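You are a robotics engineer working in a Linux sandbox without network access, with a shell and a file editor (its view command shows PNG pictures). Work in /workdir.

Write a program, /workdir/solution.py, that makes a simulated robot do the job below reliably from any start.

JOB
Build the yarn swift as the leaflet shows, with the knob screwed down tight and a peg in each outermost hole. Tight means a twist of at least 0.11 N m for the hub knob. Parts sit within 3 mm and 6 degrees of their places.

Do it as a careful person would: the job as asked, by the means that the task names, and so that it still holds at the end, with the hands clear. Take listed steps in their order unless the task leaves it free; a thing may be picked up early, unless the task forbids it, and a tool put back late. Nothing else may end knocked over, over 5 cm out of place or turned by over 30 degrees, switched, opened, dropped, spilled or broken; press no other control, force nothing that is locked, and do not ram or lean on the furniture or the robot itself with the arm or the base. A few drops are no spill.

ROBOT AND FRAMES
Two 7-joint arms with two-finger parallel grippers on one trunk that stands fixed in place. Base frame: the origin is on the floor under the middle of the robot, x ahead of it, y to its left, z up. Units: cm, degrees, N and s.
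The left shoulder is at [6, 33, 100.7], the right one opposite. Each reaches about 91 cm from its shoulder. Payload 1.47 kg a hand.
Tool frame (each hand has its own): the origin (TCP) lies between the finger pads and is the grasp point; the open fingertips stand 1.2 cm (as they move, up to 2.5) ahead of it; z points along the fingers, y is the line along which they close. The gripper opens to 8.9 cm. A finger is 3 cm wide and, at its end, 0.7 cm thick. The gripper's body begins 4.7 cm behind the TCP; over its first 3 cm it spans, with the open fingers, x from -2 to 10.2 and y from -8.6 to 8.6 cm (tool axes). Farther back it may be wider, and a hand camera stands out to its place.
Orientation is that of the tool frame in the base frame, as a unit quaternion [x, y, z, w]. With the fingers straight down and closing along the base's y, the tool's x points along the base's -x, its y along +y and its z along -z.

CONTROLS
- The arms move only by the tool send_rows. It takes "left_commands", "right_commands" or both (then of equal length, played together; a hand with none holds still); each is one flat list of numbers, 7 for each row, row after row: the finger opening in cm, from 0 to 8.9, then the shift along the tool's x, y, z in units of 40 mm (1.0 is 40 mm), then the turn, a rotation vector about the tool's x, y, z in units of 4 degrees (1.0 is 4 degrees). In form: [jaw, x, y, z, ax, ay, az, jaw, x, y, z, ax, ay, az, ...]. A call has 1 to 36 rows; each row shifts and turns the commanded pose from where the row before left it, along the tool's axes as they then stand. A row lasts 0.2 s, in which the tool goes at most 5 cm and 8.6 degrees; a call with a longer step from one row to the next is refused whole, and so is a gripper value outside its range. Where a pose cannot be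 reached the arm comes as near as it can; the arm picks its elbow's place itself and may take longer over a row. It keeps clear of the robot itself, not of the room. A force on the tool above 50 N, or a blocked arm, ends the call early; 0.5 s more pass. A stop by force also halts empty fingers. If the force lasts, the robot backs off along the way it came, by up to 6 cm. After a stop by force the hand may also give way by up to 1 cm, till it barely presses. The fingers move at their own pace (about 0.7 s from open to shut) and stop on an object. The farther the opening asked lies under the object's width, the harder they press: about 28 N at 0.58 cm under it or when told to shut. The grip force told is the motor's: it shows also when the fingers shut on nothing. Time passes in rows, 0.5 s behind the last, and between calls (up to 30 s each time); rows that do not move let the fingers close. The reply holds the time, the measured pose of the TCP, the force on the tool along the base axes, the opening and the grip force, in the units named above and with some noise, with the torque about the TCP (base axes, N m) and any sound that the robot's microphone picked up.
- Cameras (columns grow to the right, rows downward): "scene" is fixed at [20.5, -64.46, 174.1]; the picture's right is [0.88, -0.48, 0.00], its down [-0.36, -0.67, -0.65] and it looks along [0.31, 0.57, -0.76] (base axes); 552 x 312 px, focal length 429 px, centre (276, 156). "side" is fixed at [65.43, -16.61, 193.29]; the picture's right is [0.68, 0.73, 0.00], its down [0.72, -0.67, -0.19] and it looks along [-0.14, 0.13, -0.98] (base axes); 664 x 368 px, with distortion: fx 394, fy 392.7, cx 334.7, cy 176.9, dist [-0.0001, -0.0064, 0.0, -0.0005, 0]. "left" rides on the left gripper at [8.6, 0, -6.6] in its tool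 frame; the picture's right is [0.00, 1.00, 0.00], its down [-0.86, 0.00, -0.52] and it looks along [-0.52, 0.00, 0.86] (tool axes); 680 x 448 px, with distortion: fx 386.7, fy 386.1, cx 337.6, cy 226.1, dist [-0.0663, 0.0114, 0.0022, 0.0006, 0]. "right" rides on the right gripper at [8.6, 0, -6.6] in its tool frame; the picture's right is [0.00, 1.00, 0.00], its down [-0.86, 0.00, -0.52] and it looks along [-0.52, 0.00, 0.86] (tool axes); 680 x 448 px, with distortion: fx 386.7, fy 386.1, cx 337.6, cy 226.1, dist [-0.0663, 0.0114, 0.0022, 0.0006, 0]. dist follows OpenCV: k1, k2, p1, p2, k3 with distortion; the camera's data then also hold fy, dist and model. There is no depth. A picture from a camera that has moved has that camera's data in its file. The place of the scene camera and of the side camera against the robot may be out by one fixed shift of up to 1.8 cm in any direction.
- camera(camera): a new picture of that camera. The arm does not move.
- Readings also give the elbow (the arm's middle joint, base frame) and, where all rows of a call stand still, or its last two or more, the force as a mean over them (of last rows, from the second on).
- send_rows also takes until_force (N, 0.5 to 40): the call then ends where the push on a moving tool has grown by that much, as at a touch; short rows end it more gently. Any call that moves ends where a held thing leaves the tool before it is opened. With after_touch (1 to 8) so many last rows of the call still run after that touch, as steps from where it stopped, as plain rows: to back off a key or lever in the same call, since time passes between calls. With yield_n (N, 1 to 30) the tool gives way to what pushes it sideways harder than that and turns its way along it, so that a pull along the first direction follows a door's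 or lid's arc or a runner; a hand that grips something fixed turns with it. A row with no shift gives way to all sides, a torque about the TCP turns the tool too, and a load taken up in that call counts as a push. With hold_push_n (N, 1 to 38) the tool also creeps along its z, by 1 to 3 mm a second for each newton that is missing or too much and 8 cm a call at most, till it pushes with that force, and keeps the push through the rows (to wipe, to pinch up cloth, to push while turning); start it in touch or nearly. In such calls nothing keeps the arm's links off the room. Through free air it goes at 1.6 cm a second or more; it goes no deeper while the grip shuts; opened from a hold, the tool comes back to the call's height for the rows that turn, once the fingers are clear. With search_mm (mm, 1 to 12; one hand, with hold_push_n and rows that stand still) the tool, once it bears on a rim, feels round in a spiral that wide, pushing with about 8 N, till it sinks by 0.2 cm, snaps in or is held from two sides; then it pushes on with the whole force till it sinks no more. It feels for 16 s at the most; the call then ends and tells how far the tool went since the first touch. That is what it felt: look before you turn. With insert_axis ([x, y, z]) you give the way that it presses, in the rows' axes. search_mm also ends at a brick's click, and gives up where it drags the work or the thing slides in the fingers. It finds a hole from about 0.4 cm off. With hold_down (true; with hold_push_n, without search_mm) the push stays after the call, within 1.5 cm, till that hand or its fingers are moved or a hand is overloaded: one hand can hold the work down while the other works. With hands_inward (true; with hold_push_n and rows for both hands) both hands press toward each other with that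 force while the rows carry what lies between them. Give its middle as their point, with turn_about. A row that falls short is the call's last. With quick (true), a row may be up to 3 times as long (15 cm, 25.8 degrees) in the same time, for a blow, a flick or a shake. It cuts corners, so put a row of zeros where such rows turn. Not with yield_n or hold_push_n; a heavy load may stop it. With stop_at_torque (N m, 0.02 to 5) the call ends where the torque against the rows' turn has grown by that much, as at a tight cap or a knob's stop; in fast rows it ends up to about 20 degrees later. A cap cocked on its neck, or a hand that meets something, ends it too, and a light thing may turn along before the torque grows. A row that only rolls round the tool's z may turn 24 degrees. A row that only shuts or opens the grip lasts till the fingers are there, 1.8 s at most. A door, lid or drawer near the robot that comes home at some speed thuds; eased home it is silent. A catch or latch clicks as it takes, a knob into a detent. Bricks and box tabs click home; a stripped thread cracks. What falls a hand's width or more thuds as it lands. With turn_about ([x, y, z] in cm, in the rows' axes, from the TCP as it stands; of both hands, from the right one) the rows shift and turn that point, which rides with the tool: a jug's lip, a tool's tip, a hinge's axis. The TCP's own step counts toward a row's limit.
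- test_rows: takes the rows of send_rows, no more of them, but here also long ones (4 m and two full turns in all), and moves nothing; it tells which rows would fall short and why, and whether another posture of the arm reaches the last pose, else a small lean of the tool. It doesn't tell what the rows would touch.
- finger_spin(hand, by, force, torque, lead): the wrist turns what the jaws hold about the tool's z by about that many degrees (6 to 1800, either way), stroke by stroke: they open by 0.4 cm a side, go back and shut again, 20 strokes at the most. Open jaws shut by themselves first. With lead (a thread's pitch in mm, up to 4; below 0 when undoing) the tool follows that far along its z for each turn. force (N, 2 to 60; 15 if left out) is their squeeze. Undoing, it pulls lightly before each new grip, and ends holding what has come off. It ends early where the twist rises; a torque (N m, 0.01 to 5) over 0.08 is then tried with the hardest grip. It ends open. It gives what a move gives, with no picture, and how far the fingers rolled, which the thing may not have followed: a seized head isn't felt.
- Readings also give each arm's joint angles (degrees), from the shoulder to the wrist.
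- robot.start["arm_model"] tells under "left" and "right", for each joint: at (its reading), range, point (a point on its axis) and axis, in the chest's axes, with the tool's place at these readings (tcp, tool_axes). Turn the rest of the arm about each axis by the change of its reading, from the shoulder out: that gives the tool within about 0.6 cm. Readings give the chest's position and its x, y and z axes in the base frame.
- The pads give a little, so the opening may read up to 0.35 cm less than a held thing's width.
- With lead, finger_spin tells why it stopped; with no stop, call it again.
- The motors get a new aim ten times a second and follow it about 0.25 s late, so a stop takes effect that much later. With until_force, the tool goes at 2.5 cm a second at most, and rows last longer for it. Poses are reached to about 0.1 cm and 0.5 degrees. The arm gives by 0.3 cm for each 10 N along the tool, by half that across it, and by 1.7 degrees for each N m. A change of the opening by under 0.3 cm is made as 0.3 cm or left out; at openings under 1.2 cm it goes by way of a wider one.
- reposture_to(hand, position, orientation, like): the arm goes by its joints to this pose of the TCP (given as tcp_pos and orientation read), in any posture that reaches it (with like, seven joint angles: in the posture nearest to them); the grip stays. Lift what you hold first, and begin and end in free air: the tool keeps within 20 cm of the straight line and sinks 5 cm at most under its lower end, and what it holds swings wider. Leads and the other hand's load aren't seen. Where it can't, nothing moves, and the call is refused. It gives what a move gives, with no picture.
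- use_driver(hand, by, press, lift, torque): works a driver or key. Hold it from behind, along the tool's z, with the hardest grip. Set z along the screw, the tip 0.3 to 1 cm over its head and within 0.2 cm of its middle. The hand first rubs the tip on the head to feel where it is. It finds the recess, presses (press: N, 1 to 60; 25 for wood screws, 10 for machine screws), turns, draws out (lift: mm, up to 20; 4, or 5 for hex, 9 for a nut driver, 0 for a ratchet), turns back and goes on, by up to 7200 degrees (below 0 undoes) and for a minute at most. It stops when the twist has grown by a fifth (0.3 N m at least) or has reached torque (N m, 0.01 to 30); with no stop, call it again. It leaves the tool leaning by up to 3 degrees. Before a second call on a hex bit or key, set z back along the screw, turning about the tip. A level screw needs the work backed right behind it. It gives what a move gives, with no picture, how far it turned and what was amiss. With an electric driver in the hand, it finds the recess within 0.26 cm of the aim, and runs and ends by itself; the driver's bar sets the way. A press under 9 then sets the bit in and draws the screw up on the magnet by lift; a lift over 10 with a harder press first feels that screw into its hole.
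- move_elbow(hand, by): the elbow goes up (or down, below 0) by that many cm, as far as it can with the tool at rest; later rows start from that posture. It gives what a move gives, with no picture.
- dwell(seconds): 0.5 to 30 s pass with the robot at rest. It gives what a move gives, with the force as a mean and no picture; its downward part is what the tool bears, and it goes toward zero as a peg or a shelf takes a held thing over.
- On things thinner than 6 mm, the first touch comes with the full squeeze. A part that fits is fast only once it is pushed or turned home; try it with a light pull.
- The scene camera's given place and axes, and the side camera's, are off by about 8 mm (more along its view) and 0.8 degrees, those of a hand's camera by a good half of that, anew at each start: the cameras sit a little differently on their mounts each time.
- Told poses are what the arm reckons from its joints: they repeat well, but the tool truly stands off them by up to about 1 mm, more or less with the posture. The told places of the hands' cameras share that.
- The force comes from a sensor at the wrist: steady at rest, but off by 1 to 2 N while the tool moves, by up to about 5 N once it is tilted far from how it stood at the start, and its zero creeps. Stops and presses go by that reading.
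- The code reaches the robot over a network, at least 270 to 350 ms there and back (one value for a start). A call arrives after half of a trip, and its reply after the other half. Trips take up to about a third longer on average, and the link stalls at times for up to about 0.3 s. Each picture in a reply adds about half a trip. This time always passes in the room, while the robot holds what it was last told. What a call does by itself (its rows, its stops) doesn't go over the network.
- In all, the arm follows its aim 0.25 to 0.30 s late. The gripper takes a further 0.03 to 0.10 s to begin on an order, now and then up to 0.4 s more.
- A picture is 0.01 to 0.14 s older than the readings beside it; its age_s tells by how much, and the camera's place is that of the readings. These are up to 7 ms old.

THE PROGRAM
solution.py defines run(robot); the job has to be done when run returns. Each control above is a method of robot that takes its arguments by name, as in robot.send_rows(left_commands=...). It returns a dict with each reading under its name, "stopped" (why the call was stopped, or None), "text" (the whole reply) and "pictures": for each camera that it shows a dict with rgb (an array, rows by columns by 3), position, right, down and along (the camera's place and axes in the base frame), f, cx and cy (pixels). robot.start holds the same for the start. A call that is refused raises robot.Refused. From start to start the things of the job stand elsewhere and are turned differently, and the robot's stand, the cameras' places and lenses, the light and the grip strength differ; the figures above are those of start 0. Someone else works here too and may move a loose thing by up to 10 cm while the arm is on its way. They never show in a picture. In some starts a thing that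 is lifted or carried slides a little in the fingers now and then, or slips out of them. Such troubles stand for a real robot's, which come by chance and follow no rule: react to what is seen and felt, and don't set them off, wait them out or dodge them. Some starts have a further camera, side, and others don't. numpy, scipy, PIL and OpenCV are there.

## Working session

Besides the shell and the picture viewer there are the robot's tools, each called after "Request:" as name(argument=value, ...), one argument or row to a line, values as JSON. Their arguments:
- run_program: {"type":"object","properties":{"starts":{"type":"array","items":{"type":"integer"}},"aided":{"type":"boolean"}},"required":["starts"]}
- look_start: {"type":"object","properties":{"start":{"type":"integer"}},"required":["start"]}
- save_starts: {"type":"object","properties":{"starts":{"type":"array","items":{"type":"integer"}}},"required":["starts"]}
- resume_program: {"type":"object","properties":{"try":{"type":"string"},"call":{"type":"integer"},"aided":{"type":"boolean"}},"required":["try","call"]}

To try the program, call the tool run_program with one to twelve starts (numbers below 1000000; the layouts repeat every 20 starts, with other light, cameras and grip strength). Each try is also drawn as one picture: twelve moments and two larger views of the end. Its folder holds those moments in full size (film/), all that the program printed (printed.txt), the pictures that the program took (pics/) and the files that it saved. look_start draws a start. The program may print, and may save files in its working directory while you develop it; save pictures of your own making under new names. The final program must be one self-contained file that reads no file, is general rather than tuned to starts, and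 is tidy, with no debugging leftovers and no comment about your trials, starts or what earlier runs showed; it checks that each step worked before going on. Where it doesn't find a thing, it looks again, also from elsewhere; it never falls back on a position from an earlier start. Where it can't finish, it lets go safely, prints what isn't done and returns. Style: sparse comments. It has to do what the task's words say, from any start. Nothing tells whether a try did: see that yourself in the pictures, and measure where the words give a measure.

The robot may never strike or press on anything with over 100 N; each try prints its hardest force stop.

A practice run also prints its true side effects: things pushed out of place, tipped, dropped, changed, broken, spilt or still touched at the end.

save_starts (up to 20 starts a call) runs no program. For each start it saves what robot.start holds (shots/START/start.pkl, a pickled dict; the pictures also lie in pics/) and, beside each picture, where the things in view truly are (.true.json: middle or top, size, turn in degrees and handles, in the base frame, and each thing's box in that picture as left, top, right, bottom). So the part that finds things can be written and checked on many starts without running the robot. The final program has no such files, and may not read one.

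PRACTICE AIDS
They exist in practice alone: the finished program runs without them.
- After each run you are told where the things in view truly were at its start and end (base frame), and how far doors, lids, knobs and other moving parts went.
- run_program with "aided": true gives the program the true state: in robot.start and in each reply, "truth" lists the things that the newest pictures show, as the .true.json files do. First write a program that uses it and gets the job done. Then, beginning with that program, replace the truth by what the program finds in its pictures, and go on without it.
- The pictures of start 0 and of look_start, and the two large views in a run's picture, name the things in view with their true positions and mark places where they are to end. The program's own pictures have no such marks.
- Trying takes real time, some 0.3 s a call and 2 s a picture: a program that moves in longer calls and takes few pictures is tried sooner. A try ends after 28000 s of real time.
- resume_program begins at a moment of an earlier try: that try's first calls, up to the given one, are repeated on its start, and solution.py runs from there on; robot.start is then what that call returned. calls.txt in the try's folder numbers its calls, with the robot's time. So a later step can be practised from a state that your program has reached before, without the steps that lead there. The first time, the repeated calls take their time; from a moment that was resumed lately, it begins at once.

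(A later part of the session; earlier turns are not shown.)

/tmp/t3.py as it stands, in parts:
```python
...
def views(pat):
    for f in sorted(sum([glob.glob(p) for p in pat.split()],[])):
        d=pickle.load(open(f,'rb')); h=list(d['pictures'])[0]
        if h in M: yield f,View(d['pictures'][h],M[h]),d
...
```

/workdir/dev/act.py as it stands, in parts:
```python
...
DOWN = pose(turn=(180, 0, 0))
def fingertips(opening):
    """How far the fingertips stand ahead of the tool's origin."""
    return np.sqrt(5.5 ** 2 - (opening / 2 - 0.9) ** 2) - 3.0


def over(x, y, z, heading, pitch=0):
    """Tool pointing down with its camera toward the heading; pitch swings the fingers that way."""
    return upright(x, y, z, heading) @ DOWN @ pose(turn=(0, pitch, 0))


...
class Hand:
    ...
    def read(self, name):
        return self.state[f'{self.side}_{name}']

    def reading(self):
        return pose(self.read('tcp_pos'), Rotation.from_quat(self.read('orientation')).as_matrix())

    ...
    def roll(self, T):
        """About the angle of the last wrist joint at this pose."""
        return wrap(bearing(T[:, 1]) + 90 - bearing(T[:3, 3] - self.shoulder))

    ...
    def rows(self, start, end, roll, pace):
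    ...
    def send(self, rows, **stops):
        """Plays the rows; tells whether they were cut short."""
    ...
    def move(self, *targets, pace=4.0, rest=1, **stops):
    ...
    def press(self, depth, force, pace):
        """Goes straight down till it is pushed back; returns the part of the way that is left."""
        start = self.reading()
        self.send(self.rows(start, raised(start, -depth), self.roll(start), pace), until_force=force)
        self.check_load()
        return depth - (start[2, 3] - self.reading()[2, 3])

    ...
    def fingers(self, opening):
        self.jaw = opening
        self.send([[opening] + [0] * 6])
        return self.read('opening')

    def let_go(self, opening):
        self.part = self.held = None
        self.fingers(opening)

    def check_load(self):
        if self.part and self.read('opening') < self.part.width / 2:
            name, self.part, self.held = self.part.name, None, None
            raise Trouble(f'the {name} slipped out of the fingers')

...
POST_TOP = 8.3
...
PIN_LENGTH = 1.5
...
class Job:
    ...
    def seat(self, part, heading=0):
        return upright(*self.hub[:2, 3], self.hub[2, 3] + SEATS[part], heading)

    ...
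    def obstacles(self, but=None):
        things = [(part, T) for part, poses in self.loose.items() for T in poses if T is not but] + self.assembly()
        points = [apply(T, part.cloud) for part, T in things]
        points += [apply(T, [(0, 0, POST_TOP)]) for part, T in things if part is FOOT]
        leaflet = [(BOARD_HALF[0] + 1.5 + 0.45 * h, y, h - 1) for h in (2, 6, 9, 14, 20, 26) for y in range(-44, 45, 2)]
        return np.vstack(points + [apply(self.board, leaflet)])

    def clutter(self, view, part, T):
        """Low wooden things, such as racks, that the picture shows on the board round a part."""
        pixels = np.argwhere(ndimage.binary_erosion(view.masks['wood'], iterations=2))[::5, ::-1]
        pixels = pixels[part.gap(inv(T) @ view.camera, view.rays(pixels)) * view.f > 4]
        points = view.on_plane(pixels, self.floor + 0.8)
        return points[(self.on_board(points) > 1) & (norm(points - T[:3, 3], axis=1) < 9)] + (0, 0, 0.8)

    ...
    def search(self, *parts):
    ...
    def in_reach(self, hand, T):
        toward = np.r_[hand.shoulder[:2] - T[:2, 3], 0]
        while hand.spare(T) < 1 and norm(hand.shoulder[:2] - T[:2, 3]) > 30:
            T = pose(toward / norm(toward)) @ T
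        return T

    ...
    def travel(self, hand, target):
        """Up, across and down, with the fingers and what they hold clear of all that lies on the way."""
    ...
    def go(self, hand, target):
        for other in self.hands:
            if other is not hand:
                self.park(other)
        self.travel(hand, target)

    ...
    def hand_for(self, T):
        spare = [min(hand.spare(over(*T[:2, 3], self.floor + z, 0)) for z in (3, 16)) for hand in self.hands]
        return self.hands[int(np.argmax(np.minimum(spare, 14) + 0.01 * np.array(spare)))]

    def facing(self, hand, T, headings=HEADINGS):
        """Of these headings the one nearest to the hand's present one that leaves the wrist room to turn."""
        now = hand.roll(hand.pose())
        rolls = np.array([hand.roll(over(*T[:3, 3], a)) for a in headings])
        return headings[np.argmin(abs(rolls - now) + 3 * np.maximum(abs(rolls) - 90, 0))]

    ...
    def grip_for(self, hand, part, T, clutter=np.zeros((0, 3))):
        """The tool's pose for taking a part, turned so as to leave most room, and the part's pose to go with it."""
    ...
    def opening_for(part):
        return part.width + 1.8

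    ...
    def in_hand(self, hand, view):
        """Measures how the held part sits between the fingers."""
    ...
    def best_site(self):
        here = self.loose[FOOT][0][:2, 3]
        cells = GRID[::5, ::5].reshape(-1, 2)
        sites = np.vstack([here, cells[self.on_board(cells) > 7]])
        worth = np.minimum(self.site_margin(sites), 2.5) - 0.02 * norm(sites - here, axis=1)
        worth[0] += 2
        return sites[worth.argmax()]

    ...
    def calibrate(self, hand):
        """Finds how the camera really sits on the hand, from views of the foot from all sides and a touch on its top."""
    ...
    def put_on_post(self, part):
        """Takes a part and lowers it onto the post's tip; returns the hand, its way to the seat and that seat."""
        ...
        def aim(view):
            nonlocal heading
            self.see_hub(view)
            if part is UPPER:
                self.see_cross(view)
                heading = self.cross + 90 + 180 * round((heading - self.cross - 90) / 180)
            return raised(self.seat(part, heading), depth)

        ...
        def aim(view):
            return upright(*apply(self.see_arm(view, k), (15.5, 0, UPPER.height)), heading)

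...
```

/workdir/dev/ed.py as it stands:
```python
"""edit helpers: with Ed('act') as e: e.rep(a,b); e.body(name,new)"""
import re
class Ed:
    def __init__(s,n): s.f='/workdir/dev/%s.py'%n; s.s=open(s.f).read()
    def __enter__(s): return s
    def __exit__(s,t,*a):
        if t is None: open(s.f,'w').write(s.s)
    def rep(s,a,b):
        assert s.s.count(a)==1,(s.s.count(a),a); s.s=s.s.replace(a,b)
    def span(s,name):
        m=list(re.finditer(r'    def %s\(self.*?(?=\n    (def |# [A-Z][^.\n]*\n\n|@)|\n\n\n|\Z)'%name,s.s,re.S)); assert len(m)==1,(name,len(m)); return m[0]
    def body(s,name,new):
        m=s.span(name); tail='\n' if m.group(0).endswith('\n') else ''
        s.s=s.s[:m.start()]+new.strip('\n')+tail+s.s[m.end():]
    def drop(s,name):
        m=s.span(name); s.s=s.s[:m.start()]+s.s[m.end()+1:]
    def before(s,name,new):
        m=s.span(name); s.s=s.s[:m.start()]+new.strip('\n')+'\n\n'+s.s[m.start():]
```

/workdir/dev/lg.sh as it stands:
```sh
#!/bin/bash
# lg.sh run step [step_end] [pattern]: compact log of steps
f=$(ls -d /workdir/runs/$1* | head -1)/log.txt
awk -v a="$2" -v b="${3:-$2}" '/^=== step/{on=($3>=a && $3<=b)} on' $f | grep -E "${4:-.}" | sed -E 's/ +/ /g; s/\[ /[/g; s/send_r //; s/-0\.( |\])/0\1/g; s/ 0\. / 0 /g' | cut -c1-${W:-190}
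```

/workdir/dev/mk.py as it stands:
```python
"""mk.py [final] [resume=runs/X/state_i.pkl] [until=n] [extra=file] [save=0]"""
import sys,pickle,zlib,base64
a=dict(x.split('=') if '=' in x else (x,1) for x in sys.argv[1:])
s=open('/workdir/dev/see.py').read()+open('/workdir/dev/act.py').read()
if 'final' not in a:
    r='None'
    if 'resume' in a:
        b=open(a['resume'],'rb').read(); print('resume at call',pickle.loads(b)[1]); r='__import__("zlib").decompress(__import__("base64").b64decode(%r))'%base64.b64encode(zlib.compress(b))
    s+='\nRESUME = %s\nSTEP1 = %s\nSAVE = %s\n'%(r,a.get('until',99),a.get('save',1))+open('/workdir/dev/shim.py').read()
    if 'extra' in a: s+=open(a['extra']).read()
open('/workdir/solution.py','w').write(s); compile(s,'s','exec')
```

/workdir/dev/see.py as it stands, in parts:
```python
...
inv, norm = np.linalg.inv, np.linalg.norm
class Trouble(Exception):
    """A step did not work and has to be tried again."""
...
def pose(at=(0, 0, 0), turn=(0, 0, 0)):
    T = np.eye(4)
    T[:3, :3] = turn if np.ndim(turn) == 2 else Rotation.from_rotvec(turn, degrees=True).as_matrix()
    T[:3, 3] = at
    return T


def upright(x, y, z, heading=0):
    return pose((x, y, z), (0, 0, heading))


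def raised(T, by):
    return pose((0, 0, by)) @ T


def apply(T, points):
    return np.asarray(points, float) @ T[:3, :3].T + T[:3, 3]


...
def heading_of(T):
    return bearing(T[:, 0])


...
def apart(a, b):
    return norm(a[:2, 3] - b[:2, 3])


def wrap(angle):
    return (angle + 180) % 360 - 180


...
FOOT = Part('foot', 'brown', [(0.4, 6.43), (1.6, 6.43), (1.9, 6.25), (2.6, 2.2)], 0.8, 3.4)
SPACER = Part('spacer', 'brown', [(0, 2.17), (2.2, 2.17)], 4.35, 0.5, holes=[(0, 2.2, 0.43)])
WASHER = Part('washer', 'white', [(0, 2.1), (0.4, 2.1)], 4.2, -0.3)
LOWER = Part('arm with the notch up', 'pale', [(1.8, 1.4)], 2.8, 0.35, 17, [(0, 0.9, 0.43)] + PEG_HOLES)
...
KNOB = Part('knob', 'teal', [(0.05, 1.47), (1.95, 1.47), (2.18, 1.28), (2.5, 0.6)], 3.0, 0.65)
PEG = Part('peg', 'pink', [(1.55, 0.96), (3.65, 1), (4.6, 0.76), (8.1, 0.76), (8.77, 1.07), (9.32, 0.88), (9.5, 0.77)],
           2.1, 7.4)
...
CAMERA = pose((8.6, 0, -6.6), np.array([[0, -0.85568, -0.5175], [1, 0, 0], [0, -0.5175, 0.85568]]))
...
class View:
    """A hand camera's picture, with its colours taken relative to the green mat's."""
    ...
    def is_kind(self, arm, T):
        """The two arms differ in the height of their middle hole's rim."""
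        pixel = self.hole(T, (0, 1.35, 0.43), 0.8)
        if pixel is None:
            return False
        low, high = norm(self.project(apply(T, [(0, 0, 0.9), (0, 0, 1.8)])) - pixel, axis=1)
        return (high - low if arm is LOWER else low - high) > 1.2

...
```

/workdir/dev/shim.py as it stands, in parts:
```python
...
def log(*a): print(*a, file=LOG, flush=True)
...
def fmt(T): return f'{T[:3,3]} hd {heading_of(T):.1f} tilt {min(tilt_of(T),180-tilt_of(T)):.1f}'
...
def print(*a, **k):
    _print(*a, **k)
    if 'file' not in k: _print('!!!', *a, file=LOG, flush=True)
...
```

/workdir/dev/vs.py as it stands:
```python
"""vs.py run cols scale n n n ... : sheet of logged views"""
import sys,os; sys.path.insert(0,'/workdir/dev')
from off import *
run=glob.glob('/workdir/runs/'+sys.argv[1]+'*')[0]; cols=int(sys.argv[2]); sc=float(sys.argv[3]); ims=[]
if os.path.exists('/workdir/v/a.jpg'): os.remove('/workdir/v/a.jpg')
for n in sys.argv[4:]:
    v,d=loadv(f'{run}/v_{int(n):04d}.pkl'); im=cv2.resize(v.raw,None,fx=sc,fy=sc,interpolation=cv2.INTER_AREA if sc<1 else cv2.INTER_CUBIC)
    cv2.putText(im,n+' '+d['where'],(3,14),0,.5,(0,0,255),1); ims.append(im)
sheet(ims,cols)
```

```bash
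cd /workdir && for s in 0 5 6; do W=150 dev/lg.sh 016_start$s 2 2 | grep -E 'refit|in_hand|see_hub|STOP' | awk '{k=$1; c[k]++; if(k!="in_hand" && k!="see_hub" || c[k]<=2 && k=="in_hand" || k=="see_hub" && c[k]==1) print}' | cut -c1-150; echo; done; python dev/vs.py 016_start5 3 0.75 $(W=150 dev/lg.sh 016_start5 2 2 | grep -oE '^#[0-9]+' | tr -d '#' | head -6)
```

```text
 refit washer [47.04 -27.28 75.8 ] hd 120.0 tilt 0.0 d [-0.1 -1.29 -0.21] [0. -0.01 0 ] sc 185 su 0.80 h 0 true [47.0, -27.0] z 76.1 yaw 90.0 tilt 0
 refit washer [47.19 -27.21 75.77] hd 160.0 tilt 0.0 d [-0.12 -0.12 -0.03] [0. 0 0] sc 208 su 0.74 h 0 true [47.0, -27.0] z 76.1 yaw 90.0 tilt 0
 in_hand washer [47.06 -27.11 78.84] hd 160.0 tilt 0.8 d [0.17 0.02 0.15] [-0.04 0.81 0 ] sc 191 su 0.50 h 0 true [47.0, -26.9] z 79.0 yaw 91.0 tilt 0
 in_hand washer [46.98 -27.1 78.92] hd 160.0 tilt 0.5 d [0.25 0.03 0.23] [-0.02 0.48 0 ] sc 218 su 0.57 h 0 true [47.0, -26.9] z 79.0 yaw 91.0 tilt 0
 see_hub foot [47.94 1.96 75.33] hd -0.0 tilt 0.0 d [-0.07 0.02 -0.05] [0. 0 0.] sc 499 su 0.69 h 0 true [48.1, 2.1] z 75.3 yaw -95.0 tilt 0
 #93 205s r n=28 [48.27, 1.92, 84.2] F [0.5, -0.5, 0.2] open 3.88 j [56, 24, -18, 108, 11, 50, -98] STOP stopped in row 16 (right hand): FORCE; the co
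 #94 211s r n=6 [48.31, 1.8, 82.51] F [0.3, -0.4, 0.7] open 3.88 j [55, 26, -18, 108, 12, 48, -99] STOP stopped in row 6 (right hand): it sank and bea

 refit washer [32.06 -30.8 75.8 ] hd 120.0 tilt 0.0 d [-0.3 -0.37 0.56] [0. -0.01 0 ] sc 177 su 0.78 h 0 true [31.9, -30.4] z 76.1 yaw 90.0 tilt 0
 refit washer [32.28 -30.67 75.7 ] hd 160.0 tilt 0.0 d [-0.16 -0.2 -0.1 ] [0. 0 0] sc 196 su 0.73 h 0 true [31.9, -30.4] z 76.1 yaw 90.0 tilt 0
 refit washer [32.15 -30.7 75.85] hd 160.0 tilt 0.0 d [0.1 0.07 0.15] [-0.01 0 0 ] sc 188 su 0.69 h 0 true [31.9, -30.4] z 76.1 yaw 90.0 tilt 0
 in_hand washer [32.13 -30.68 78.96] hd 159.6 tilt 0.2 d [0.02 0.03 0.06] [-0.04 0.31 0 ] sc 193 su 0.55 h 0 true [31.8, -30.4] z 79.1 yaw 90.0 tilt 0
 in_hand washer [32.05 -30.66 79.05] hd 159.6 tilt 0.3 d [0.1 0.03 0.14] [-0.03 -0.27 0 ] sc 202 su 0.57 h 0 true [31.8, -30.4] z 79.1 yaw 90.0 tilt 0
 see_hub foot [34.23 10.23 75.28] hd 0.0 tilt 0.0 d [0.06 -0.28 0.32] [0 0 0] sc 436 su 0.62 h 0 true [34.2, 10.4] z 75.3 yaw 90.0 tilt 0
 #103 209s r n=28 [34.3, 10.36, 84.26] F [1.1, -0.9, 0.6] open 3.91 j [37, 19, 21, 116, -9, 47, -82] STOP stopped in row 16 (right hand): FORCE; the c
 #104 216s r n=6 [34.47, 10.26, 82.51] F [0.3, 0.0, 0.5] open 3.91 j [37, 21, 21, 116, -9, 44, -82] STOP stopped in row 6 (right hand): it sank and be

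 refit washer [41.62 -32.39 75.71] hd -120.0 tilt 0.0 d [-0.3 0.34 0.38] [0 -0.01 0 ] sc 191 su 0.86 h 0 true [41.6, -32.3] z 76.1 yaw 90.0 tilt 0
 refit washer [41.71 -32.41 75.76] hd -150.0 tilt 0.0 d [-0.07 0.06 0.06] [0.01 -0.01 0 ] sc 187 su 0.70 h 0 true [41.6, -32.3] z 76.1 yaw 90.0 tilt 0
 in_hand washer [41.63 -32.4 78.82] hd -149.9 tilt 0.5 d [0.06 -0.02 0.08] [-0.02 0.52 0 ] sc 185 su 0.53 h 0 true [41.5, -32.3] z 79.1 yaw 90.0 tilt 
 in_hand washer [41.74 -32.35 78.7 ] hd -149.9 tilt 1.9 d [-0.06 -0.02 -0.04] [-0.04 2. 0 ] sc 193 su 0.55 h 0 true [41.5, -32.3] z 79.1 yaw 90.0 tilt
 see_hub foot [47.43 -1.96 75.28] hd 0.0 tilt 0.0 d [-0.01 -0.01 -0.06] [0 0 0] sc 489 su 0.70 h 0 true [47.4, -1.7] z 75.3 yaw -82.0 tilt 0
 #95 191s r n=28 [47.34, -1.6, 84.14] F [-0.4, 0.2, 0.1] open 4.05 j [7, 21, 32, 115, -16, 48, 98] STOP stopped in row 15 (right hand): FORCE; the co
 #96 196s r n=6 [47.26, -1.66, 82.46] F [0.1, 0.7, 0.8] open 3.92 j [8, 23, 31, 116, -17, 46, 99] STOP stopped in row 6 (right hand): it sank and bear
```

View /workdir/v/a.jpg

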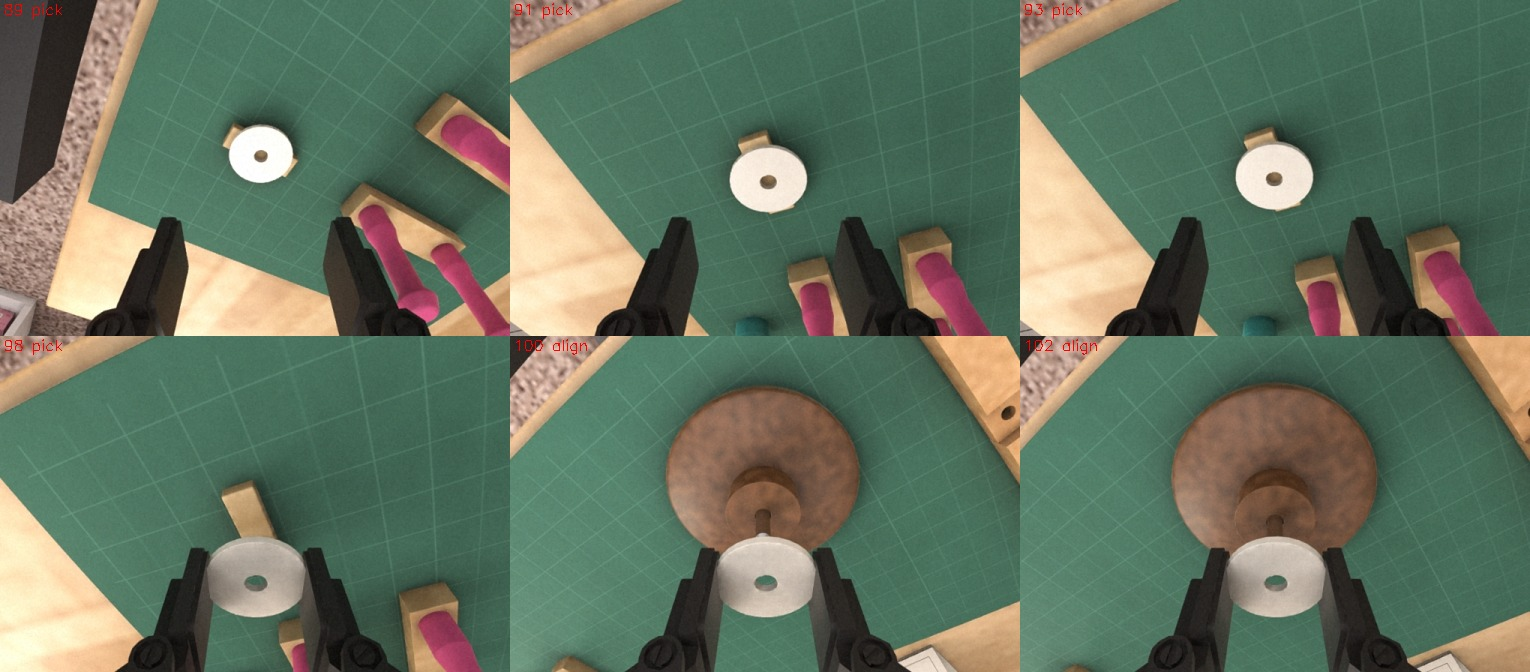

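```bash
cd /workdir && cat > /tmp/p4.py <<'EOF'
import sys; sys.path.insert(0,'/workdir/dev')
from ed import Ed
with Ed('see') as e:
    e.rep('''    def __init__(self, picture, mount):
        axes = Rotation.from_matrix(np.array([picture[k] for k in ('right', 'down', 'along')]).T)
        self.told = pose(picture['position'], axes.as_matrix())
        self.tool, self.camera = self.told @ inv(CAMERA), self.told @ mount
''','''    def __init__(self, picture, lens_place, mount):
        self.told = camera_of(picture)
        self.tool, self.camera = self.told @ inv(lens_place), self.told @ mount
''')
    e.rep('''def sample(image''','''def camera_of(picture):
    axes = np.array([picture[k] for k in ('right', 'down', 'along')]).T
    return pose(picture['position'], Rotation.from_matrix(axes).as_matrix())


def sample(image''')
with Ed('off') as e:
    e.rep("View(d['pictures'][h],M[h]","View(d['pictures'][h],CAMERA,M[h]")
    e.rep("View(p,d['mount'])","View(p,d.get('lens_place',CAMERA),d['mount'])")
with Ed('shim') as e:
    e.rep("mount=self.mount,","mount=self.mount, lens_place=self.lens_place,")
    e.rep("SPY.start = {**SPY.r.dwell(seconds=0.5),","SPY.start = {**SPY.r.dwell(seconds=0.5), 'pictures': {h: dict(position=[0, 0, 0], right=[1, 0, 0], down=[0, 1, 0], along=[0, 0, 1]) for h in ('left', 'right')},")
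    e.rep("vars(h).update(v);","h.lens_place = CAMERA; vars(h).update(v);")
    e.rep("def dump(job):","""_touch = Job.touch_foot
def touch_foot(self, *a):
    T = _touch(self, *a); log('    touched floor', fmt(T)); return T
Job.touch_foot = touch_foot
def dump(job):""")
with Ed('act') as e:
    e.rep("        self.mount = np.eye(4)\n        self.sag","""        told = inv(self.reading()) @ camera_of(robot.start['pictures'][side])
        self.lens_place = CAMERA @ pose((0, 0, (told[2, 3] - CAMERA[2, 3]) / CAMERA[2, 2]))
        self.mount = np.eye(4)
        self.sag""")
    e.rep("[self.side], self.mount)","[self.side], self.lens_place, self.mount)")
    e.before('press','''
    def rise(self, by, pace=2.0):
        start = self.reading()
        self.send(self.rows(start, raised(start, by), self.roll(start), pace) + [[self.jaw] + [0] * 6])
        self.check_load()
''')
    e.rep("""            here = hand.pose()
            hand.move(raised(here, max(0.5, self.floor + 35 - here[2, 3])))
""","""            hand.rise(max(0.5, self.floor + 35 - hand.pose()[2, 3]), pace=4)
""")
    e.rep("ARM_GRIP_OFFSET = 3.6","RESTS = {WASHER: (0, 0.8), PEG: (0.1,)}\nARM_GRIP_OFFSET = 3.6")
    e.body('refit','''
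    def refit(self, view, part, T, gate):
        """The pose of a loose part that was last seen at T."""
        fit = view.fit(part, T, (1, 1, 0.6, 0.1, 0.1, 3), gate)
        if not (len(fit.holes) >= 3 and view.is_kind(part, fit.pose) if part.half else fit.support > 0.4):
            self.loose[part].clear()
            raise Trouble(f'the {part.name} is not where it was')
        drop = min((fit.pose[2, 3] - self.floor - rest for rest in RESTS.get(part, (0,))), key=lambda d: abs(d + 0.1))
        if self.hub is not None and abs(drop) < 0.7:
            fit = view.fit(part, raised(fit.pose, -drop), (1, 1, 0.02, 0.1, 0.1, 3), 0.6)
        self.loose[part][0] = fit.pose
        return fit.pose
''')
    e.body('pick','''
    def holder(self, part):
        return next((hand for hand in self.hands if hand.part is part), None)

    def hover(self, hand, part):
        """Brings the open hand over a loose part; returns the tool's pose for the grip and the part's pose."""
        hand.jaw = self.opening_for(part)
        tool, T = self.grip_for(hand, part, self.loose[part][0])
        for look in range(5):
            far = part.half or part is FOOT or (look == 0 and part is not PEG)
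            self.go(hand, raised(tool, 9 if far else 5))
            view = hand.look()
            T = self.refit(view, part, T, 0.8 if look else 1.8)
            tool, T = self.grip_for(hand, part, T, None if part in (FOOT, PEG) else self.clutter(view, part, T))
            if look and apart(tool, view.tool) < 0.3 and abs(wrap(heading_of(tool) - heading_of(view.tool))) < 12:
                break
        return tool, T

    def pick(self, part):
        hand = self.holder(part)
        if hand:
            self.travel(hand, raised(hand.source, 3) @ inv(hand.held))
            self.in_hand(hand, hand.look())
            return hand
        self.search(part)
        poses = self.loose[part]
        poses.sort(key=lambda T: apart(T, self.board))
        hand = self.hand_for(poses[0])
        tool, T = self.hover(hand, part)
        if part is FOOT:
            T = self.touch_foot(hand, T, heading_of(tool))
            hand.rise(part.grip - part.height + fingertips(part.width) - fingertips(hand.jaw))
        else:
            hand.move(raised(tool, 3.5))
            if hand.press(hand.pose()[2, 3] - tool[2, 3], 5, 0.3) > 0.3:
                poses.clear()
                raise Trouble(f'the fingers met something on the way to the {part.name}')
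        if not part.width - 0.55 < hand.fingers(0) < part.width + 0.3:
            poses.clear()
            hand.let_go(self.opening_for(part))
            raise Trouble(f'the fingers did not close on the {part.name}')
        del poses[0]
        x, _, z = apply(inv(hand.pose()), T[:3, 3])
        hand.part, hand.held, hand.source = part, pose((x, 0, z)) @ DOWN, T
        hand.rise(3, pace=1.0)
        if part is not FOOT:
            self.in_hand(hand, hand.look())
        return hand

    def put_back(self, hand):
        """Sets the held part down where it was taken from."""
        part = hand.part
        self.travel(hand, raised(hand.source, 2.5) @ inv(hand.held))
        hand.press(2.7, 3, 0.15)
        hand.let_go(self.opening_for(part))
        self.loose[part].append(hand.source)
        hand.rise(6)
''')
    e.rep("def grip_for(self, hand, part, T, clutter=np.zeros((0, 3))):","def grip_for(self, hand, part, T, clutter=None):")
    e.rep("points = np.vstack([self.obstacles(but=T), clutter])","points = np.vstack([self.obstacles(but=T)] + ([] if clutter is None else [clutter]))")
    e.rep("        return part.width + 1.8","        return max(part.width + 1.8, 3.5)")
    e.body('stand_foot','''
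    def touch_foot(self, hand, foot, heading):
        """Lowers the fingers astride the post till they rest on the foot; returns its pose at the height so felt."""
        hand.jaw = self.opening_for(FOOT)
        hand.move(over(*foot[:2, 3], foot[2, 3] + FOOT.height + fingertips(hand.jaw) + 6, heading), pace=2.5)
        foot = self.refit(hand.look(), FOOT, foot, 0.8)
        if hand.press(3.5, 2.5, 0.4) > 0.3 or not 0.1 < hand.press(5, 2.5, 0.12) < 4.8:
            self.loose[FOOT].clear()
            raise Trouble('the top of the foot was not felt')
        return upright(*foot[:2, 3], hand.pose()[2, 3] - fingertips(hand.read('opening')) - FOOT.height, heading)

    def stand_foot(self):
        """Leaves the foot where it is if there is room to build, or else carries it by its post to such a place."""
        if self.holder(FOOT):
            self.put_back(self.holder(FOOT))
        self.search(*self.loose)
        site = self.best_site()
        if norm(site - self.loose[FOOT][0][:2, 3]) > 1.5:
            hand = self.pick(FOOT)
            hand.source = upright(*site, hand.source[2, 3], self.facing(hand, upright(*site, 0)))
            self.put_back(hand)
        for hand in self.hands[::-1]:
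            self.calibrate(hand)
        self.hub = self.loose[FOOT].pop()
''')
    e.rep("""            self.loose[FOOT] = [foot]
            self.go(hand, self.in_reach(hand, T))
            views.append(hand.look())
            foot = self.refit(views[-1], FOOT, foot, 1.8)
            if foot is None:
                self.loose[FOOT].clear()
                raise Trouble('the foot is not where it was')
        hand.jaw = 3.5
        hand.move(over(*foot[:2, 3], foot[2, 3] + FOOT.height + fingertips(3.5) + 1.5, ahead - 120), pace=2.5)
        hand.look()
        if not 0.2 < hand.press(3, 2.5, 0.1) < 2.8:
            raise Trouble('the top of the foot was not felt')
        floor = hand.pose()[2, 3] - fingertips(hand.read('opening')) - FOOT.height
        hand.move(raised(hand.pose(), 8))
""","""            self.go(hand, self.in_reach(hand, T))
            views.append(hand.look())
            foot = self.refit(views[-1], FOOT, foot, 1.8)
        floor = self.touch_foot(hand, foot, ahead + roll)[2, 3]
        hand.rise(8)
""")
    e.rep("((120, 13, 0, 0), (60, 22, 0, 0), (0, 14, 6, 18), (0, 14, -6, -18),\n                                          (-60, 22, 0, 0), (-120, 13, 0, 0))","((120, 14, 0, 0), (60, 22, 0, 0), (0, 15, 6, 18), (0, 15, -6, -18),\n                                          (-60, 22, 0, 0), (-120, 14, 0, 0))")
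    e.rep("[0.4] * 3 + [0.5] * 3","[0.3, 0.3, 0.8] + [0.5] * 3")
    e.rep("""            hand.move(raised(hand.pose(), POST_TOP + 1 - (hand.pose() @ hand.held)[2, 3] + self.floor), pace=1.0)
""","""            hand.rise(self.floor + POST_TOP + 1 - (hand.pose() @ hand.held)[2, 3], pace=1.0)
""")
    e.body('fit_part','''
    def sits(self, view, part, seat):
        """Whether the picture shows the part at its seat."""
        fit = view.fit(part, seat, (0.1, 0.1, 0.5, 1.5, 1.5, 3))
        seen = len(fit.holes) >= 2 if part.half else fit.support > 0.35
        return seen and norm(fit.pose[:3, 3] - seat[:3, 3]) < 0.45

    def fit_part(self, part):
        hand, heading = self.put_on_post(part)
        hand.let_go(part.width + 1.2)
        hand.rise(9)
        # The spacer does not show against the foot; that it was felt down to its seat has to do.
        if part is not SPACER and not self.sits(hand.look(), part, self.seat(part, heading)):
            raise Trouble(f'the {part.name} is not at its seat')
        self.built.append(part)
        if part is LOWER:
            self.cross = heading
''')
    e.rep("""        hand.let_go(KNOB.width + 1.2)
        self.built.append(KNOB)
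        hand.move(raised(hand.pose(), 7))
        hand.look()
""","""        hand.let_go(KNOB.width + 1.2)
        hand.rise(7)
        if not self.sits(hand.look(), KNOB, self.seat(KNOB)):
            raise Trouble('the knob is not at its seat')
        self.built.append(KNOB)
""")
    e.rep("        hand.move(raised(hand.pose(), 4))\n","        hand.rise(4)\n")
    e.rep("hand.move(raised(hand.pose(), PIN_LENGTH + 1 - left), pace=0.5)","hand.rise(PIN_LENGTH + 1 - left, pace=0.5)")
    e.rep("""        self.pegged.add(k)
        hand.move(raised(hand.pose(), 5), pace=1.5)
        hand.look()
""","""        hand.rise(5, pace=1.5)
        view = hand.look()
        if not self.sits(view, PEG, raised(aim(view), -PIN_LENGTH)):
            raise Trouble('the peg is not in its hole')
        self.pegged.add(k)
""")
    e.rep("""        self.search(PEG)
        hand = self.hand_for(min(self.loose[PEG], key=lambda T: apart(T, self.board)))
""","""        if self.holder(PEG):
            self.put_back(self.holder(PEG))
        self.search(PEG)
        hand = self.hand_for(min(self.loose[PEG], key=lambda T: apart(T, self.board)))
""")
    e.rep("                hand.move(raised(hand.pose(), 8))\n\n    def steps","                hand.rise(8)\n\n    def steps")
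EOF
python /tmp/p4.py && python dev/mk.py && cat > dev/sum.sh <<'EOF'
#!/bin/bash
# sum.sh run: troubles, floor touches, changes of held parts
for d in /workdir/runs/$1*; do echo "== $(basename $d) floor $(grep 'touched floor' $d/log.txt | sed -E 's/.* ([0-9.]+) *\] hd.*/\1/' | tr '\n' ' ')"; 
python3 - $d/log.txt <<'PY'
import sys,re
ref=None;step='';n=''
for l in open(sys.argv[1]):
    if l.startswith('==='): step=l.split()[2]; ref=None
    elif l.startswith('#') or l.startswith('  #'): n=l.split()[0]
    elif l.startswith('!!!'): print('  step',step,n,l.strip()[4:170]); ref=None
    elif 'HELD' in l:
        v=[float(x) for x in re.search(r'\[(.*)\]',l).group(1).split()]; t=float(l.split()[-1]); t=min(t,180-t)
        if ref and (max(abs(a-b) for a,b in zip(v,ref))>.33 or t>2.5): print('  step',step,n,'SLIDE',l.strip()[5:],'from',ref)
        elif t>2.5: print('  step',step,n,'TILT',l.strip()[5:])
        ref=v
PY
done
EOF
chmod +x dev/sum.sh; dev/sum.sh 016
```

```text
== 016_start0 floor 
  step 9 #270 calls 270 clock 678 real 933
== 016_start1 floor 
  step 9 #268 calls 268 clock 683 real 938
== 016_start3 floor 
  step 3 #106 trouble: the fingers did not close on the arm with the notch up
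  step 9 #291 calls 291 clock 716 real 990
== 016_start4 floor 
  step 9 #252 SLIDE peg [ 0.   -0.41  5.39] tilt 4 from [-0.08, -0.18, 5.4]
  step 9 #260 calls 260 clock 666 real 932
== 016_start5 floor 
  step 9 #296 calls 296 clock 701 real 973
== 016_start6 floor 
  step 9 #258 calls 258 clock 632 real 869
```

Request:
run_program(
  starts=[7,8,9],
  aided=true,
)

```text
start 7: the program ran to its end; ended at 701 s after 283 calls; force stops 0; side effects: none; picture: runs/017_start7/film.png
truly, at the start (base frame, cm): swift foot middle [58.0, -0.6, 79.5], turned -9.0 degrees; hub spacer middle [38.1, 20.5, 76.4], turned 167.0 degrees; slip washer middle [41.7, -19.5, 76.3], turned 91.0 degrees; swift arm middle [49.2, 30.4, 76.2], turned -14.0 degrees; swift arm middle [50.8, 46.6, 76.2], turned -179.0 degrees; skein peg middle [51.1, -11.4, 80.1], turned 91.0 degrees; skein peg middle [59.1, -11.3, 80.1], turned 91.0 degrees; skein peg middle [51.2, -19.4, 80.1], turned 91.0 degrees; skein peg middle [59.2, -19.3, 80.1], turned 91.0 degrees; hub knob middle [54.2, -23.8, 76.5], turned 149.0 degrees; swift project board middle [50.8, 13.6, 75.4], turned -89.0 degrees; yarn swift leaflet middle [83.9, 24.6, 87.3], turned -83.0 degrees
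truly, at the end (base frame, cm): swift foot middle [43.6, 8.5, 79.5], turned 2.0 degrees; hub spacer middle [43.5, 8.5, 79.0], turned 168.0 degrees; slip washer middle [43.5, 8.5, 80.3], turned 45.0 degrees; swift arm middle [43.5, 8.4, 81.4], turned -72.0 degrees; swift arm middle [43.5, 8.4, 81.4], turned -162.0 degrees; skein peg middle [48.4, -6.3, 85.5], turned 68.0 degrees; skein peg middle [28.8, 3.7, 85.5], turned -15.0 degrees; skein peg middle [58.3, 13.1, 85.5], turned -175.0 degrees; skein peg middle [38.7, 23.1, 85.5], turned 93.0 degrees; hub knob middle [43.6, 8.5, 83.7], turned 144.0 degrees
trouble: the fingers met something on the way to the arm with the notch down
calls 283 clock 700 real 963

start 8: the program ran to its end; ended at 708 s after 281 calls; force stops 0; side effects: none; picture: runs/017_start8/film.png
truly, at the start (base frame, cm): swift foot middle [45.5, 17.7, 79.5], turned -118.0 degrees; hub spacer middle [53.1, -5.2, 76.4], turned -86.0 degrees; slip washer middle [46.4, -21.1, 76.3], turned 89.0 degrees; swift arm middle [63.3, 37.0, 76.2], turned 2.0 degrees; swift arm middle [57.1, 44.8, 76.2], turned 179.0 degrees; skein peg middle [56.0, -13.2, 80.1], turned 89.0 degrees; skein peg middle [64.0, -13.3, 80.1], turned 89.0 degrees; skein peg middle [55.9, -21.2, 80.1], turned 89.0 degrees; skein peg middle [63.9, -21.3, 80.1], turned 89.0 degrees; hub knob middle [59.0, -27.9, 76.5], turned -126.0 degrees; swift project board middle [56.2, 11.8, 75.4], turned -91.0 degrees
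truly, at the end (base frame, cm): swift foot middle [46.8, 7.2, 79.5], turned -136.0 degrees; hub spacer middle [46.9, 7.2, 79.0], turned -80.0 degrees; slip washer middle [46.9, 7.3, 80.3], turned 82.0 degrees; swift arm middle [46.9, 7.3, 81.4], turned 168.0 degrees; swift arm middle [46.9, 7.3, 81.4], turned -102.0 degrees; skein peg middle [31.7, 10.4, 85.5], turned -38.0 degrees; skein peg middle [50.1, 22.4, 85.5], turned 179.0 degrees; skein peg middle [62.1, 4.1, 85.5], turned 172.0 degrees; skein peg middle [43.6, -7.9, 85.5], turned 67.0 degrees; hub knob middle [46.8, 7.2, 83.7], turned 162.0 degrees
trouble: the arms on the hub are not seen well
calls 281 clock 708 real 949

start 9: the program ran to its end; ended at 680 s after 269 calls; force stops 0; side effects: none; picture: runs/017_start9/film.png
truly, at the start (base frame, cm): swift foot middle [42.7, 26.8, 79.5], turned 126.0 degrees; hub spacer middle [33.4, 11.4, 76.4], turned -72.0 degrees; slip washer middle [32.0, -17.0, 76.3], turned 90.0 degrees; swift arm middle [42.0, 41.0, 76.2], turned -180.0 degrees; swift arm middle [42.0, 49.0, 76.2], turned -180.0 degrees; skein peg middle [41.5, -9.0, 80.1], turned 90.0 degrees; skein peg middle [49.5, -9.0, 80.1], turned 90.0 degrees; skein peg middle [41.5, -17.0, 80.1], turned 90.0 degrees; skein peg middle [49.5, -17.0, 80.1], turned 90.0 degrees; hub knob middle [55.4, -19.0, 76.5], turned -84.0 degrees; swift project board middle [41.5, 16.0, 75.4], turned -90.0 degrees
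truly, at the end (base frame, cm): swift foot middle [46.1, 10.9, 79.5], turned 106.0 degrees; hub spacer middle [46.1, 10.9, 79.0], turned -76.0 degrees; slip washer middle [46.1, 10.9, 80.3], turned 149.0 degrees; swift arm middle [46.1, 10.9, 81.4], turned 32.0 degrees; swift arm middle [46.1, 10.9, 81.4], turned 121.0 degrees; skein peg middle [38.1, 24.2, 85.5], turned 87.0 degrees; skein peg middle [59.2, 19.2, 85.5], turned -23.0 degrees; skein peg middle [33.0, 2.6, 85.5], turned 8.0 degrees; skein peg middle [54.0, -2.4, 85.5], turned 103.0 degrees; hub knob middle [46.1, 10.9, 83.7], turned 143.0 degrees
calls 269 clock 680 real 873
```

```bash
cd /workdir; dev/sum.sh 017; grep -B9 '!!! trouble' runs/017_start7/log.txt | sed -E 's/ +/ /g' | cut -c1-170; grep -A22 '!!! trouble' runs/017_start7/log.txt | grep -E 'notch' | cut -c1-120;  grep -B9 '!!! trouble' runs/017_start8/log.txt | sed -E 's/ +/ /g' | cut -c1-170
```

```text
== 017_start7 floor 75.26 75.3 75.28 
  step 4 #123 trouble: the fingers met something on the way to the arm with the notch down
  step 9 #283 calls 283 clock 700 real 963
== 017_start8 floor 75.32 75.35 75.28 
  step 4 #132 trouble: the arms on the hub are not seen well
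  step 4 #139 SLIDE h down [ 3.52 -0.02  2.37] tilt 176 from [3.52, -0.1, 1.97]
  step 9 #281 calls 281 clock 708 real 949
== 017_start9 floor 75.36 75.27 75.3 
  step 9 #269 calls 269 clock 680 real 873
#119 look l in hover [47.85 46.49 86.82] hd 0.2 tilt 0.1
 refit h down [50.92 46.56 75.21] hd 0.3 tilt 0.0 d [-0.6 0.13 0.55] [ 0. 0. -0.01] sc 862 su 0.37 h 4 true [50.8, 46.6] z 75.3 yaw -179.0 tilt 180
 refit h down [50.96 46.56 75.28] hd 0.3 tilt 0.1 d [ 0.04 -0. -0.01] [-0. -0.06 -0.01] sc 859 su 0.37 h 4 true [50.8, 46.6] z 75.3 yaw -179.0 tilt 180
 #120 252s send_r l n=2 [47.3, 46.55, 87.15] F [0.2, -0.6, -0.3] open 4.64 j [-70, 2, 52, 133, -2, 46, -16] 
#121 look l in hover [47.36 46.54 87.1 ] hd 0.2 tilt 0.1
 refit h down [50.93 46.53 75.22] hd 0.3 tilt 0.0 d [-0.03 -0.03 -0.05] [ 0. -0.02 0. ] sc 822 su 0.35 h 4 true [50.8, 46.6] z 75.3 yaw -179.0 tilt 180
 refit h down [50.96 46.53 75.28] hd 0.3 tilt 0.1 d [ 0.03 0. -0.01] [ 0. -0.07 -0. ] sc 833 su 0.35 h 4 true [50.8, 46.6] z 75.3 yaw -179.0 tilt 180
 #122 254s send_r l n=3 [47.31, 46.41, 81.59] F [0.2, -0.4, -0.1] open 4.64 j [-71, 13, 52, 135, -17, 38, -6] 
 #123 258s send_r l n=12 [47.35, 46.59, 78.64] F [0.0, -0.3, 0.5] open 4.64 j [-66, 18, 47, 135, -24, 35, -1] STOP stopped in row 12 (left hand): FORCE; the com
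!!! trouble: the fingers met something on the way to the arm with the notch down
!!! trouble: the fingers met something on the way to the arm with the notch down
    arm with the notch up []
    arm with the notch down ['[46.39 42.04 75.2 ] hd 0.5 tilt 0.0']
 in_hand h down [56.98 44.82 78.21] hd -0.9 tilt 0.0 d [-0.04 -0. -0.05] [ 0. 0.11 -0.24] sc 669 su 0.06 h 1 true [57.0, 44.8] z 78.3 yaw 179.0 tilt 180
 in_hand h down [56.98 44.82 78.2 ] hd -0.9 tilt 0.0 d [-0.04 -0. -0.06] [ 0.02 0.09 -0.23] sc 670 su 0.06 h 1 true [57.0, 44.8] z 78.3 yaw 179.0 tilt 180
 #131 286s send_r l n=23 [48.66, 10.19, 88.45] F [0.1, -0.2, -0.9] open 2.82 j [-108, -12, 134, 121, 11, 51, -105] 
#132 look l in align [48.58 10.17 88.47] hd -124.9 tilt 0.0
 HELD h down [ 3.48 -0.02 1.96] tilt 180
 in_hand h down [46.55 7.26 85.55] hd -125.1 tilt 0.2 d [ 0.01 -0. -0.01] [-0. 0.04 0.01] sc 518 su 0.04 h 1 true [46.6, 7.3] z 85.6 yaw 55.0 tilt 180
 in_hand h down [46.55 7.26 85.55] hd -125.1 tilt 0.2 d [ 0.01 -0. -0.01] [-0. 0.08 0.01] sc 527 su 0.04 h 1 true [46.6, 7.3] z 85.6 yaw 55.0 tilt 180
 see_hub foot [46.76 7.37 75.32] hd -0.0 tilt 0.0 d [0.03 0.01 0.04] [ 0. -0. 0.] sc 228 su 0.27 h 0 true [46.8, 7.4] z 75.3 yaw -129.0 tilt 0
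 see_arm h down [47.14 7.12 80.48] hd -32.1 tilt 6.3 d [ 0.46 0.01 -0.04] [2.97 5.54 2.77] sc 577 su 0.26 h 1 true [46.8, 7.3] z 80.5 yaw -35.0 tilt 0
!!! trouble: the arms on the hub are not seen well
```

```bash
cd /workdir && W=160 dev/lg.sh 017_start8 4 4 | grep -A40 '!!! trouble' | head -36; python dev/vs.py 017_start8 2 0.9 132 135 137 139
```

```text
!!! trouble: the arms on the hub are not seen well
 #133 289s l n=6 [48.55, 10.23, 96.46] F [0.1, 0.1, -1.2] open 2.82 j [-103, -4, 130, 114, 3, 63, -99] 
 #134 294s l n=21 [53.48, 44.76, 81.16] F [0.2, -0.5, -1.0] open 2.82 j [-142, -28, 125, 122, 32, 46, -38] 
#135 look l in pick [53.49 44.79 81.16] hd -0.8 tilt 0.0
 HELD h down [3.61 -0.06 1.95] tilt 180
 in_hand h down [57.03 44.74 78.24] hd -1.1 tilt 0.2 d [-0.01 0 0. ] [0.01 -0.01 -0.01] sc 660 su 0.05 h 1 true [57.1, 44.8] z 78.3 yaw 179.0 tilt 180
 in_hand h down [57.02 44.74 78.24] hd -1.1 tilt 0.1 d [-0.01 0 0. ] [0. -0.05 -0.02] sc 662 su 0.05 h 1 true [57.1, 44.8] z 78.3 yaw 179.0 tilt 180
 #136 301s l n=23 [48.91, 10.36, 88.52] F [0.1, -0.1, -1.1] open 2.82 j [-110, -12, 137, 121, 10, 51, -105] 
#137 look l in align [48.83 10.34 88.47] hd -124.9 tilt 0.0
 HELD h down [3.52 -0.1 1.97] tilt 180
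 in_hand h down [46.8 7.44 85.55] hd -125.1 tilt 0.2 d [0 0 0] [0.01 0.02 0.03] sc 523 su 0.04 h 1 true [46.9, 7.4] z 85.6 yaw 55.0 tilt 180
 in_hand h down [46.8 7.44 85.55] hd -125.1 tilt 0.2 d [0 0 -0.01] [0. 0.03 0.03] sc 522 su 0.04 h 1 true [46.9, 7.4] z 85.6 yaw 55.0 tilt 180
 see_hub foot [46.76 7.38 75.31] hd -0.0 tilt 0.0 d [0 0.01 0.02] [0. 0 0.] sc 242 su 0.29 h 0 true [46.8, 7.4] z 75.3 yaw -129.0 tilt 0
 see_arm h down [46.77 7.37 80.41] hd -35.0 tilt 0.2 d [0.01 0 -0.1 ] [0.07 -0.15 -0.03] sc 598 su 0.26 h 2 true [46.8, 7.3] z 80.5 yaw -35.0 tilt 0
 #138 303s l n=2 [48.86, 10.22, 87.14] F [0.5, -0.5, -1.1] open 2.82 j [-110, -13, 137, 121, 12, 50, -106] 
#139 look l in align [48.8 10.19 87.17] hd -124.9 tilt 0.0
 HELD h down [3.52 -0.02 2.37] tilt 176
 in_hand h down [46.53 7.08 84.2 ] hd -125.7 tilt 0.3 d [0.31 -0.07 -0.05] [0 0.1 -0.6] sc 324 su 0.03 h 0 true [46.8, 7.3] z 80.5 yaw -35.0 tilt 0
 in_hand h down [46.8 7.34 83.79] hd -125.1 tilt 3.8 d [-0.06 0 -0.46] [0 3.65 0 ] sc 557 su 0.04 h 1 true [46.8, 7.3] z 80.5 yaw -35.0 tilt 0
 see_hub foot [46.76 7.36 75.33] hd -0.0 tilt 0.0 d [0. -0.02 0.04] [0. 0 0] sc 265 su 0.30 h 0 true [46.8, 7.4] z 75.3 yaw -129.0 tilt 0
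 see_arm h down [46.79 7.35 80.41] hd -34.9 tilt 0.1 d [0.02 0.01 -0.11] [-0.03 0.13 0.12] sc 648 su 0.26 h 2 true [46.8, 7.3] z 80.5 yaw -35.0 tilt 0
 #140 305s l n=2 [49.05, 10.44, 87.37] F [0.2, -0.6, -0.8] open 2.82 j [-115, -13, 140, 121, 15, 50, -109] 
#141 look l in align [48.95 10.43 87.34] hd -124.4 tilt 3.7
 HELD h down [3.51 -0.01 2.37] tilt 180
 in_hand h down [46.87 7.37 84.19] hd -124.6 tilt 0.3 d [0 0 0] [0. -0.01 0.01] sc 542 su 0.04 h 1 true [46.9, 7.4] z 84.2 yaw 56.0 tilt 180
 in_hand h down [46.87 7.37 84.19] hd -124.6 tilt 0.3 d [0. 0 0] [0.01 -0.02 0.02] sc 559 su 0.04 h 1 true [46.9, 7.4] z 84.2 yaw 56.0 tilt 180
 see_hub foot [46.78 7.4 75.29] hd 0.0 tilt 0.0 d [0.02 0.04 0.01] [0 0 0.] sc 270 su 0.31 h 0 true [46.8, 7.4] z 75.3 yaw -129.0 tilt 0
 see_arm h down [46.79 7.37 80.4 ] hd -35.0 tilt 0.1 d [0.02 -0.02 -0.09] [-0.04 -0.12 -0.11] sc 618 su 0.26 h 2 true [46.8, 7.3] z 80.5 yaw -35.0 tilt 0
 #142 307s l n=2 [48.88, 10.46, 87.36] F [0.6, -0.3, -0.6] open 2.82 j [-115, -13, 140, 121, 16, 51, -110] 
#143 look l in align [48.8 10.46 87.37] hd -124.9 tilt 4.2
 HELD h down [3.54 -0.03 2.43] tilt 180
 in_hand h down [46.67 7.42 84.25] hd -125.1 tilt 0.4 d [0 0 0.] [-0.01 0.01 -0.01] sc 583 su 0.05 h 1 true [46.7, 7.4] z 84.2 yaw 55.0 tilt 180
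 in_hand h down [46.66 7.41 84.25] hd -125.1 tilt 0.4 d [0 0 0.] [0.01 0.01 0.01] sc 583 su 0.05 h 1 true [46.7, 7.4] z 84.2 yaw 55.0 tilt 180
 see_hub foot [46.76 7.38 75.32] hd -0.0 tilt 0.0 d [-0.02 -0.02 0.04] [0. 0 0] sc 277 su 0.32 h 0 true [46.8, 7.4] z 75.3 yaw -129.0 tilt 0
 see_arm h down [46.79 7.37 80.4 ] hd -34.9 tilt 0.3 d [0.03 0 -0.12] [0.3 0.07 0.09] sc 598 su 0.25 h 2 true [46.8, 7.3] z 80.5 yaw -35.0 tilt 0
 #144 309s l n=2 [48.99, 10.48, 87.36] F [0.1, -0.8, -0.4] open 2.82 j [-115, -13, 140, 120, 15, 51, -109] 
```

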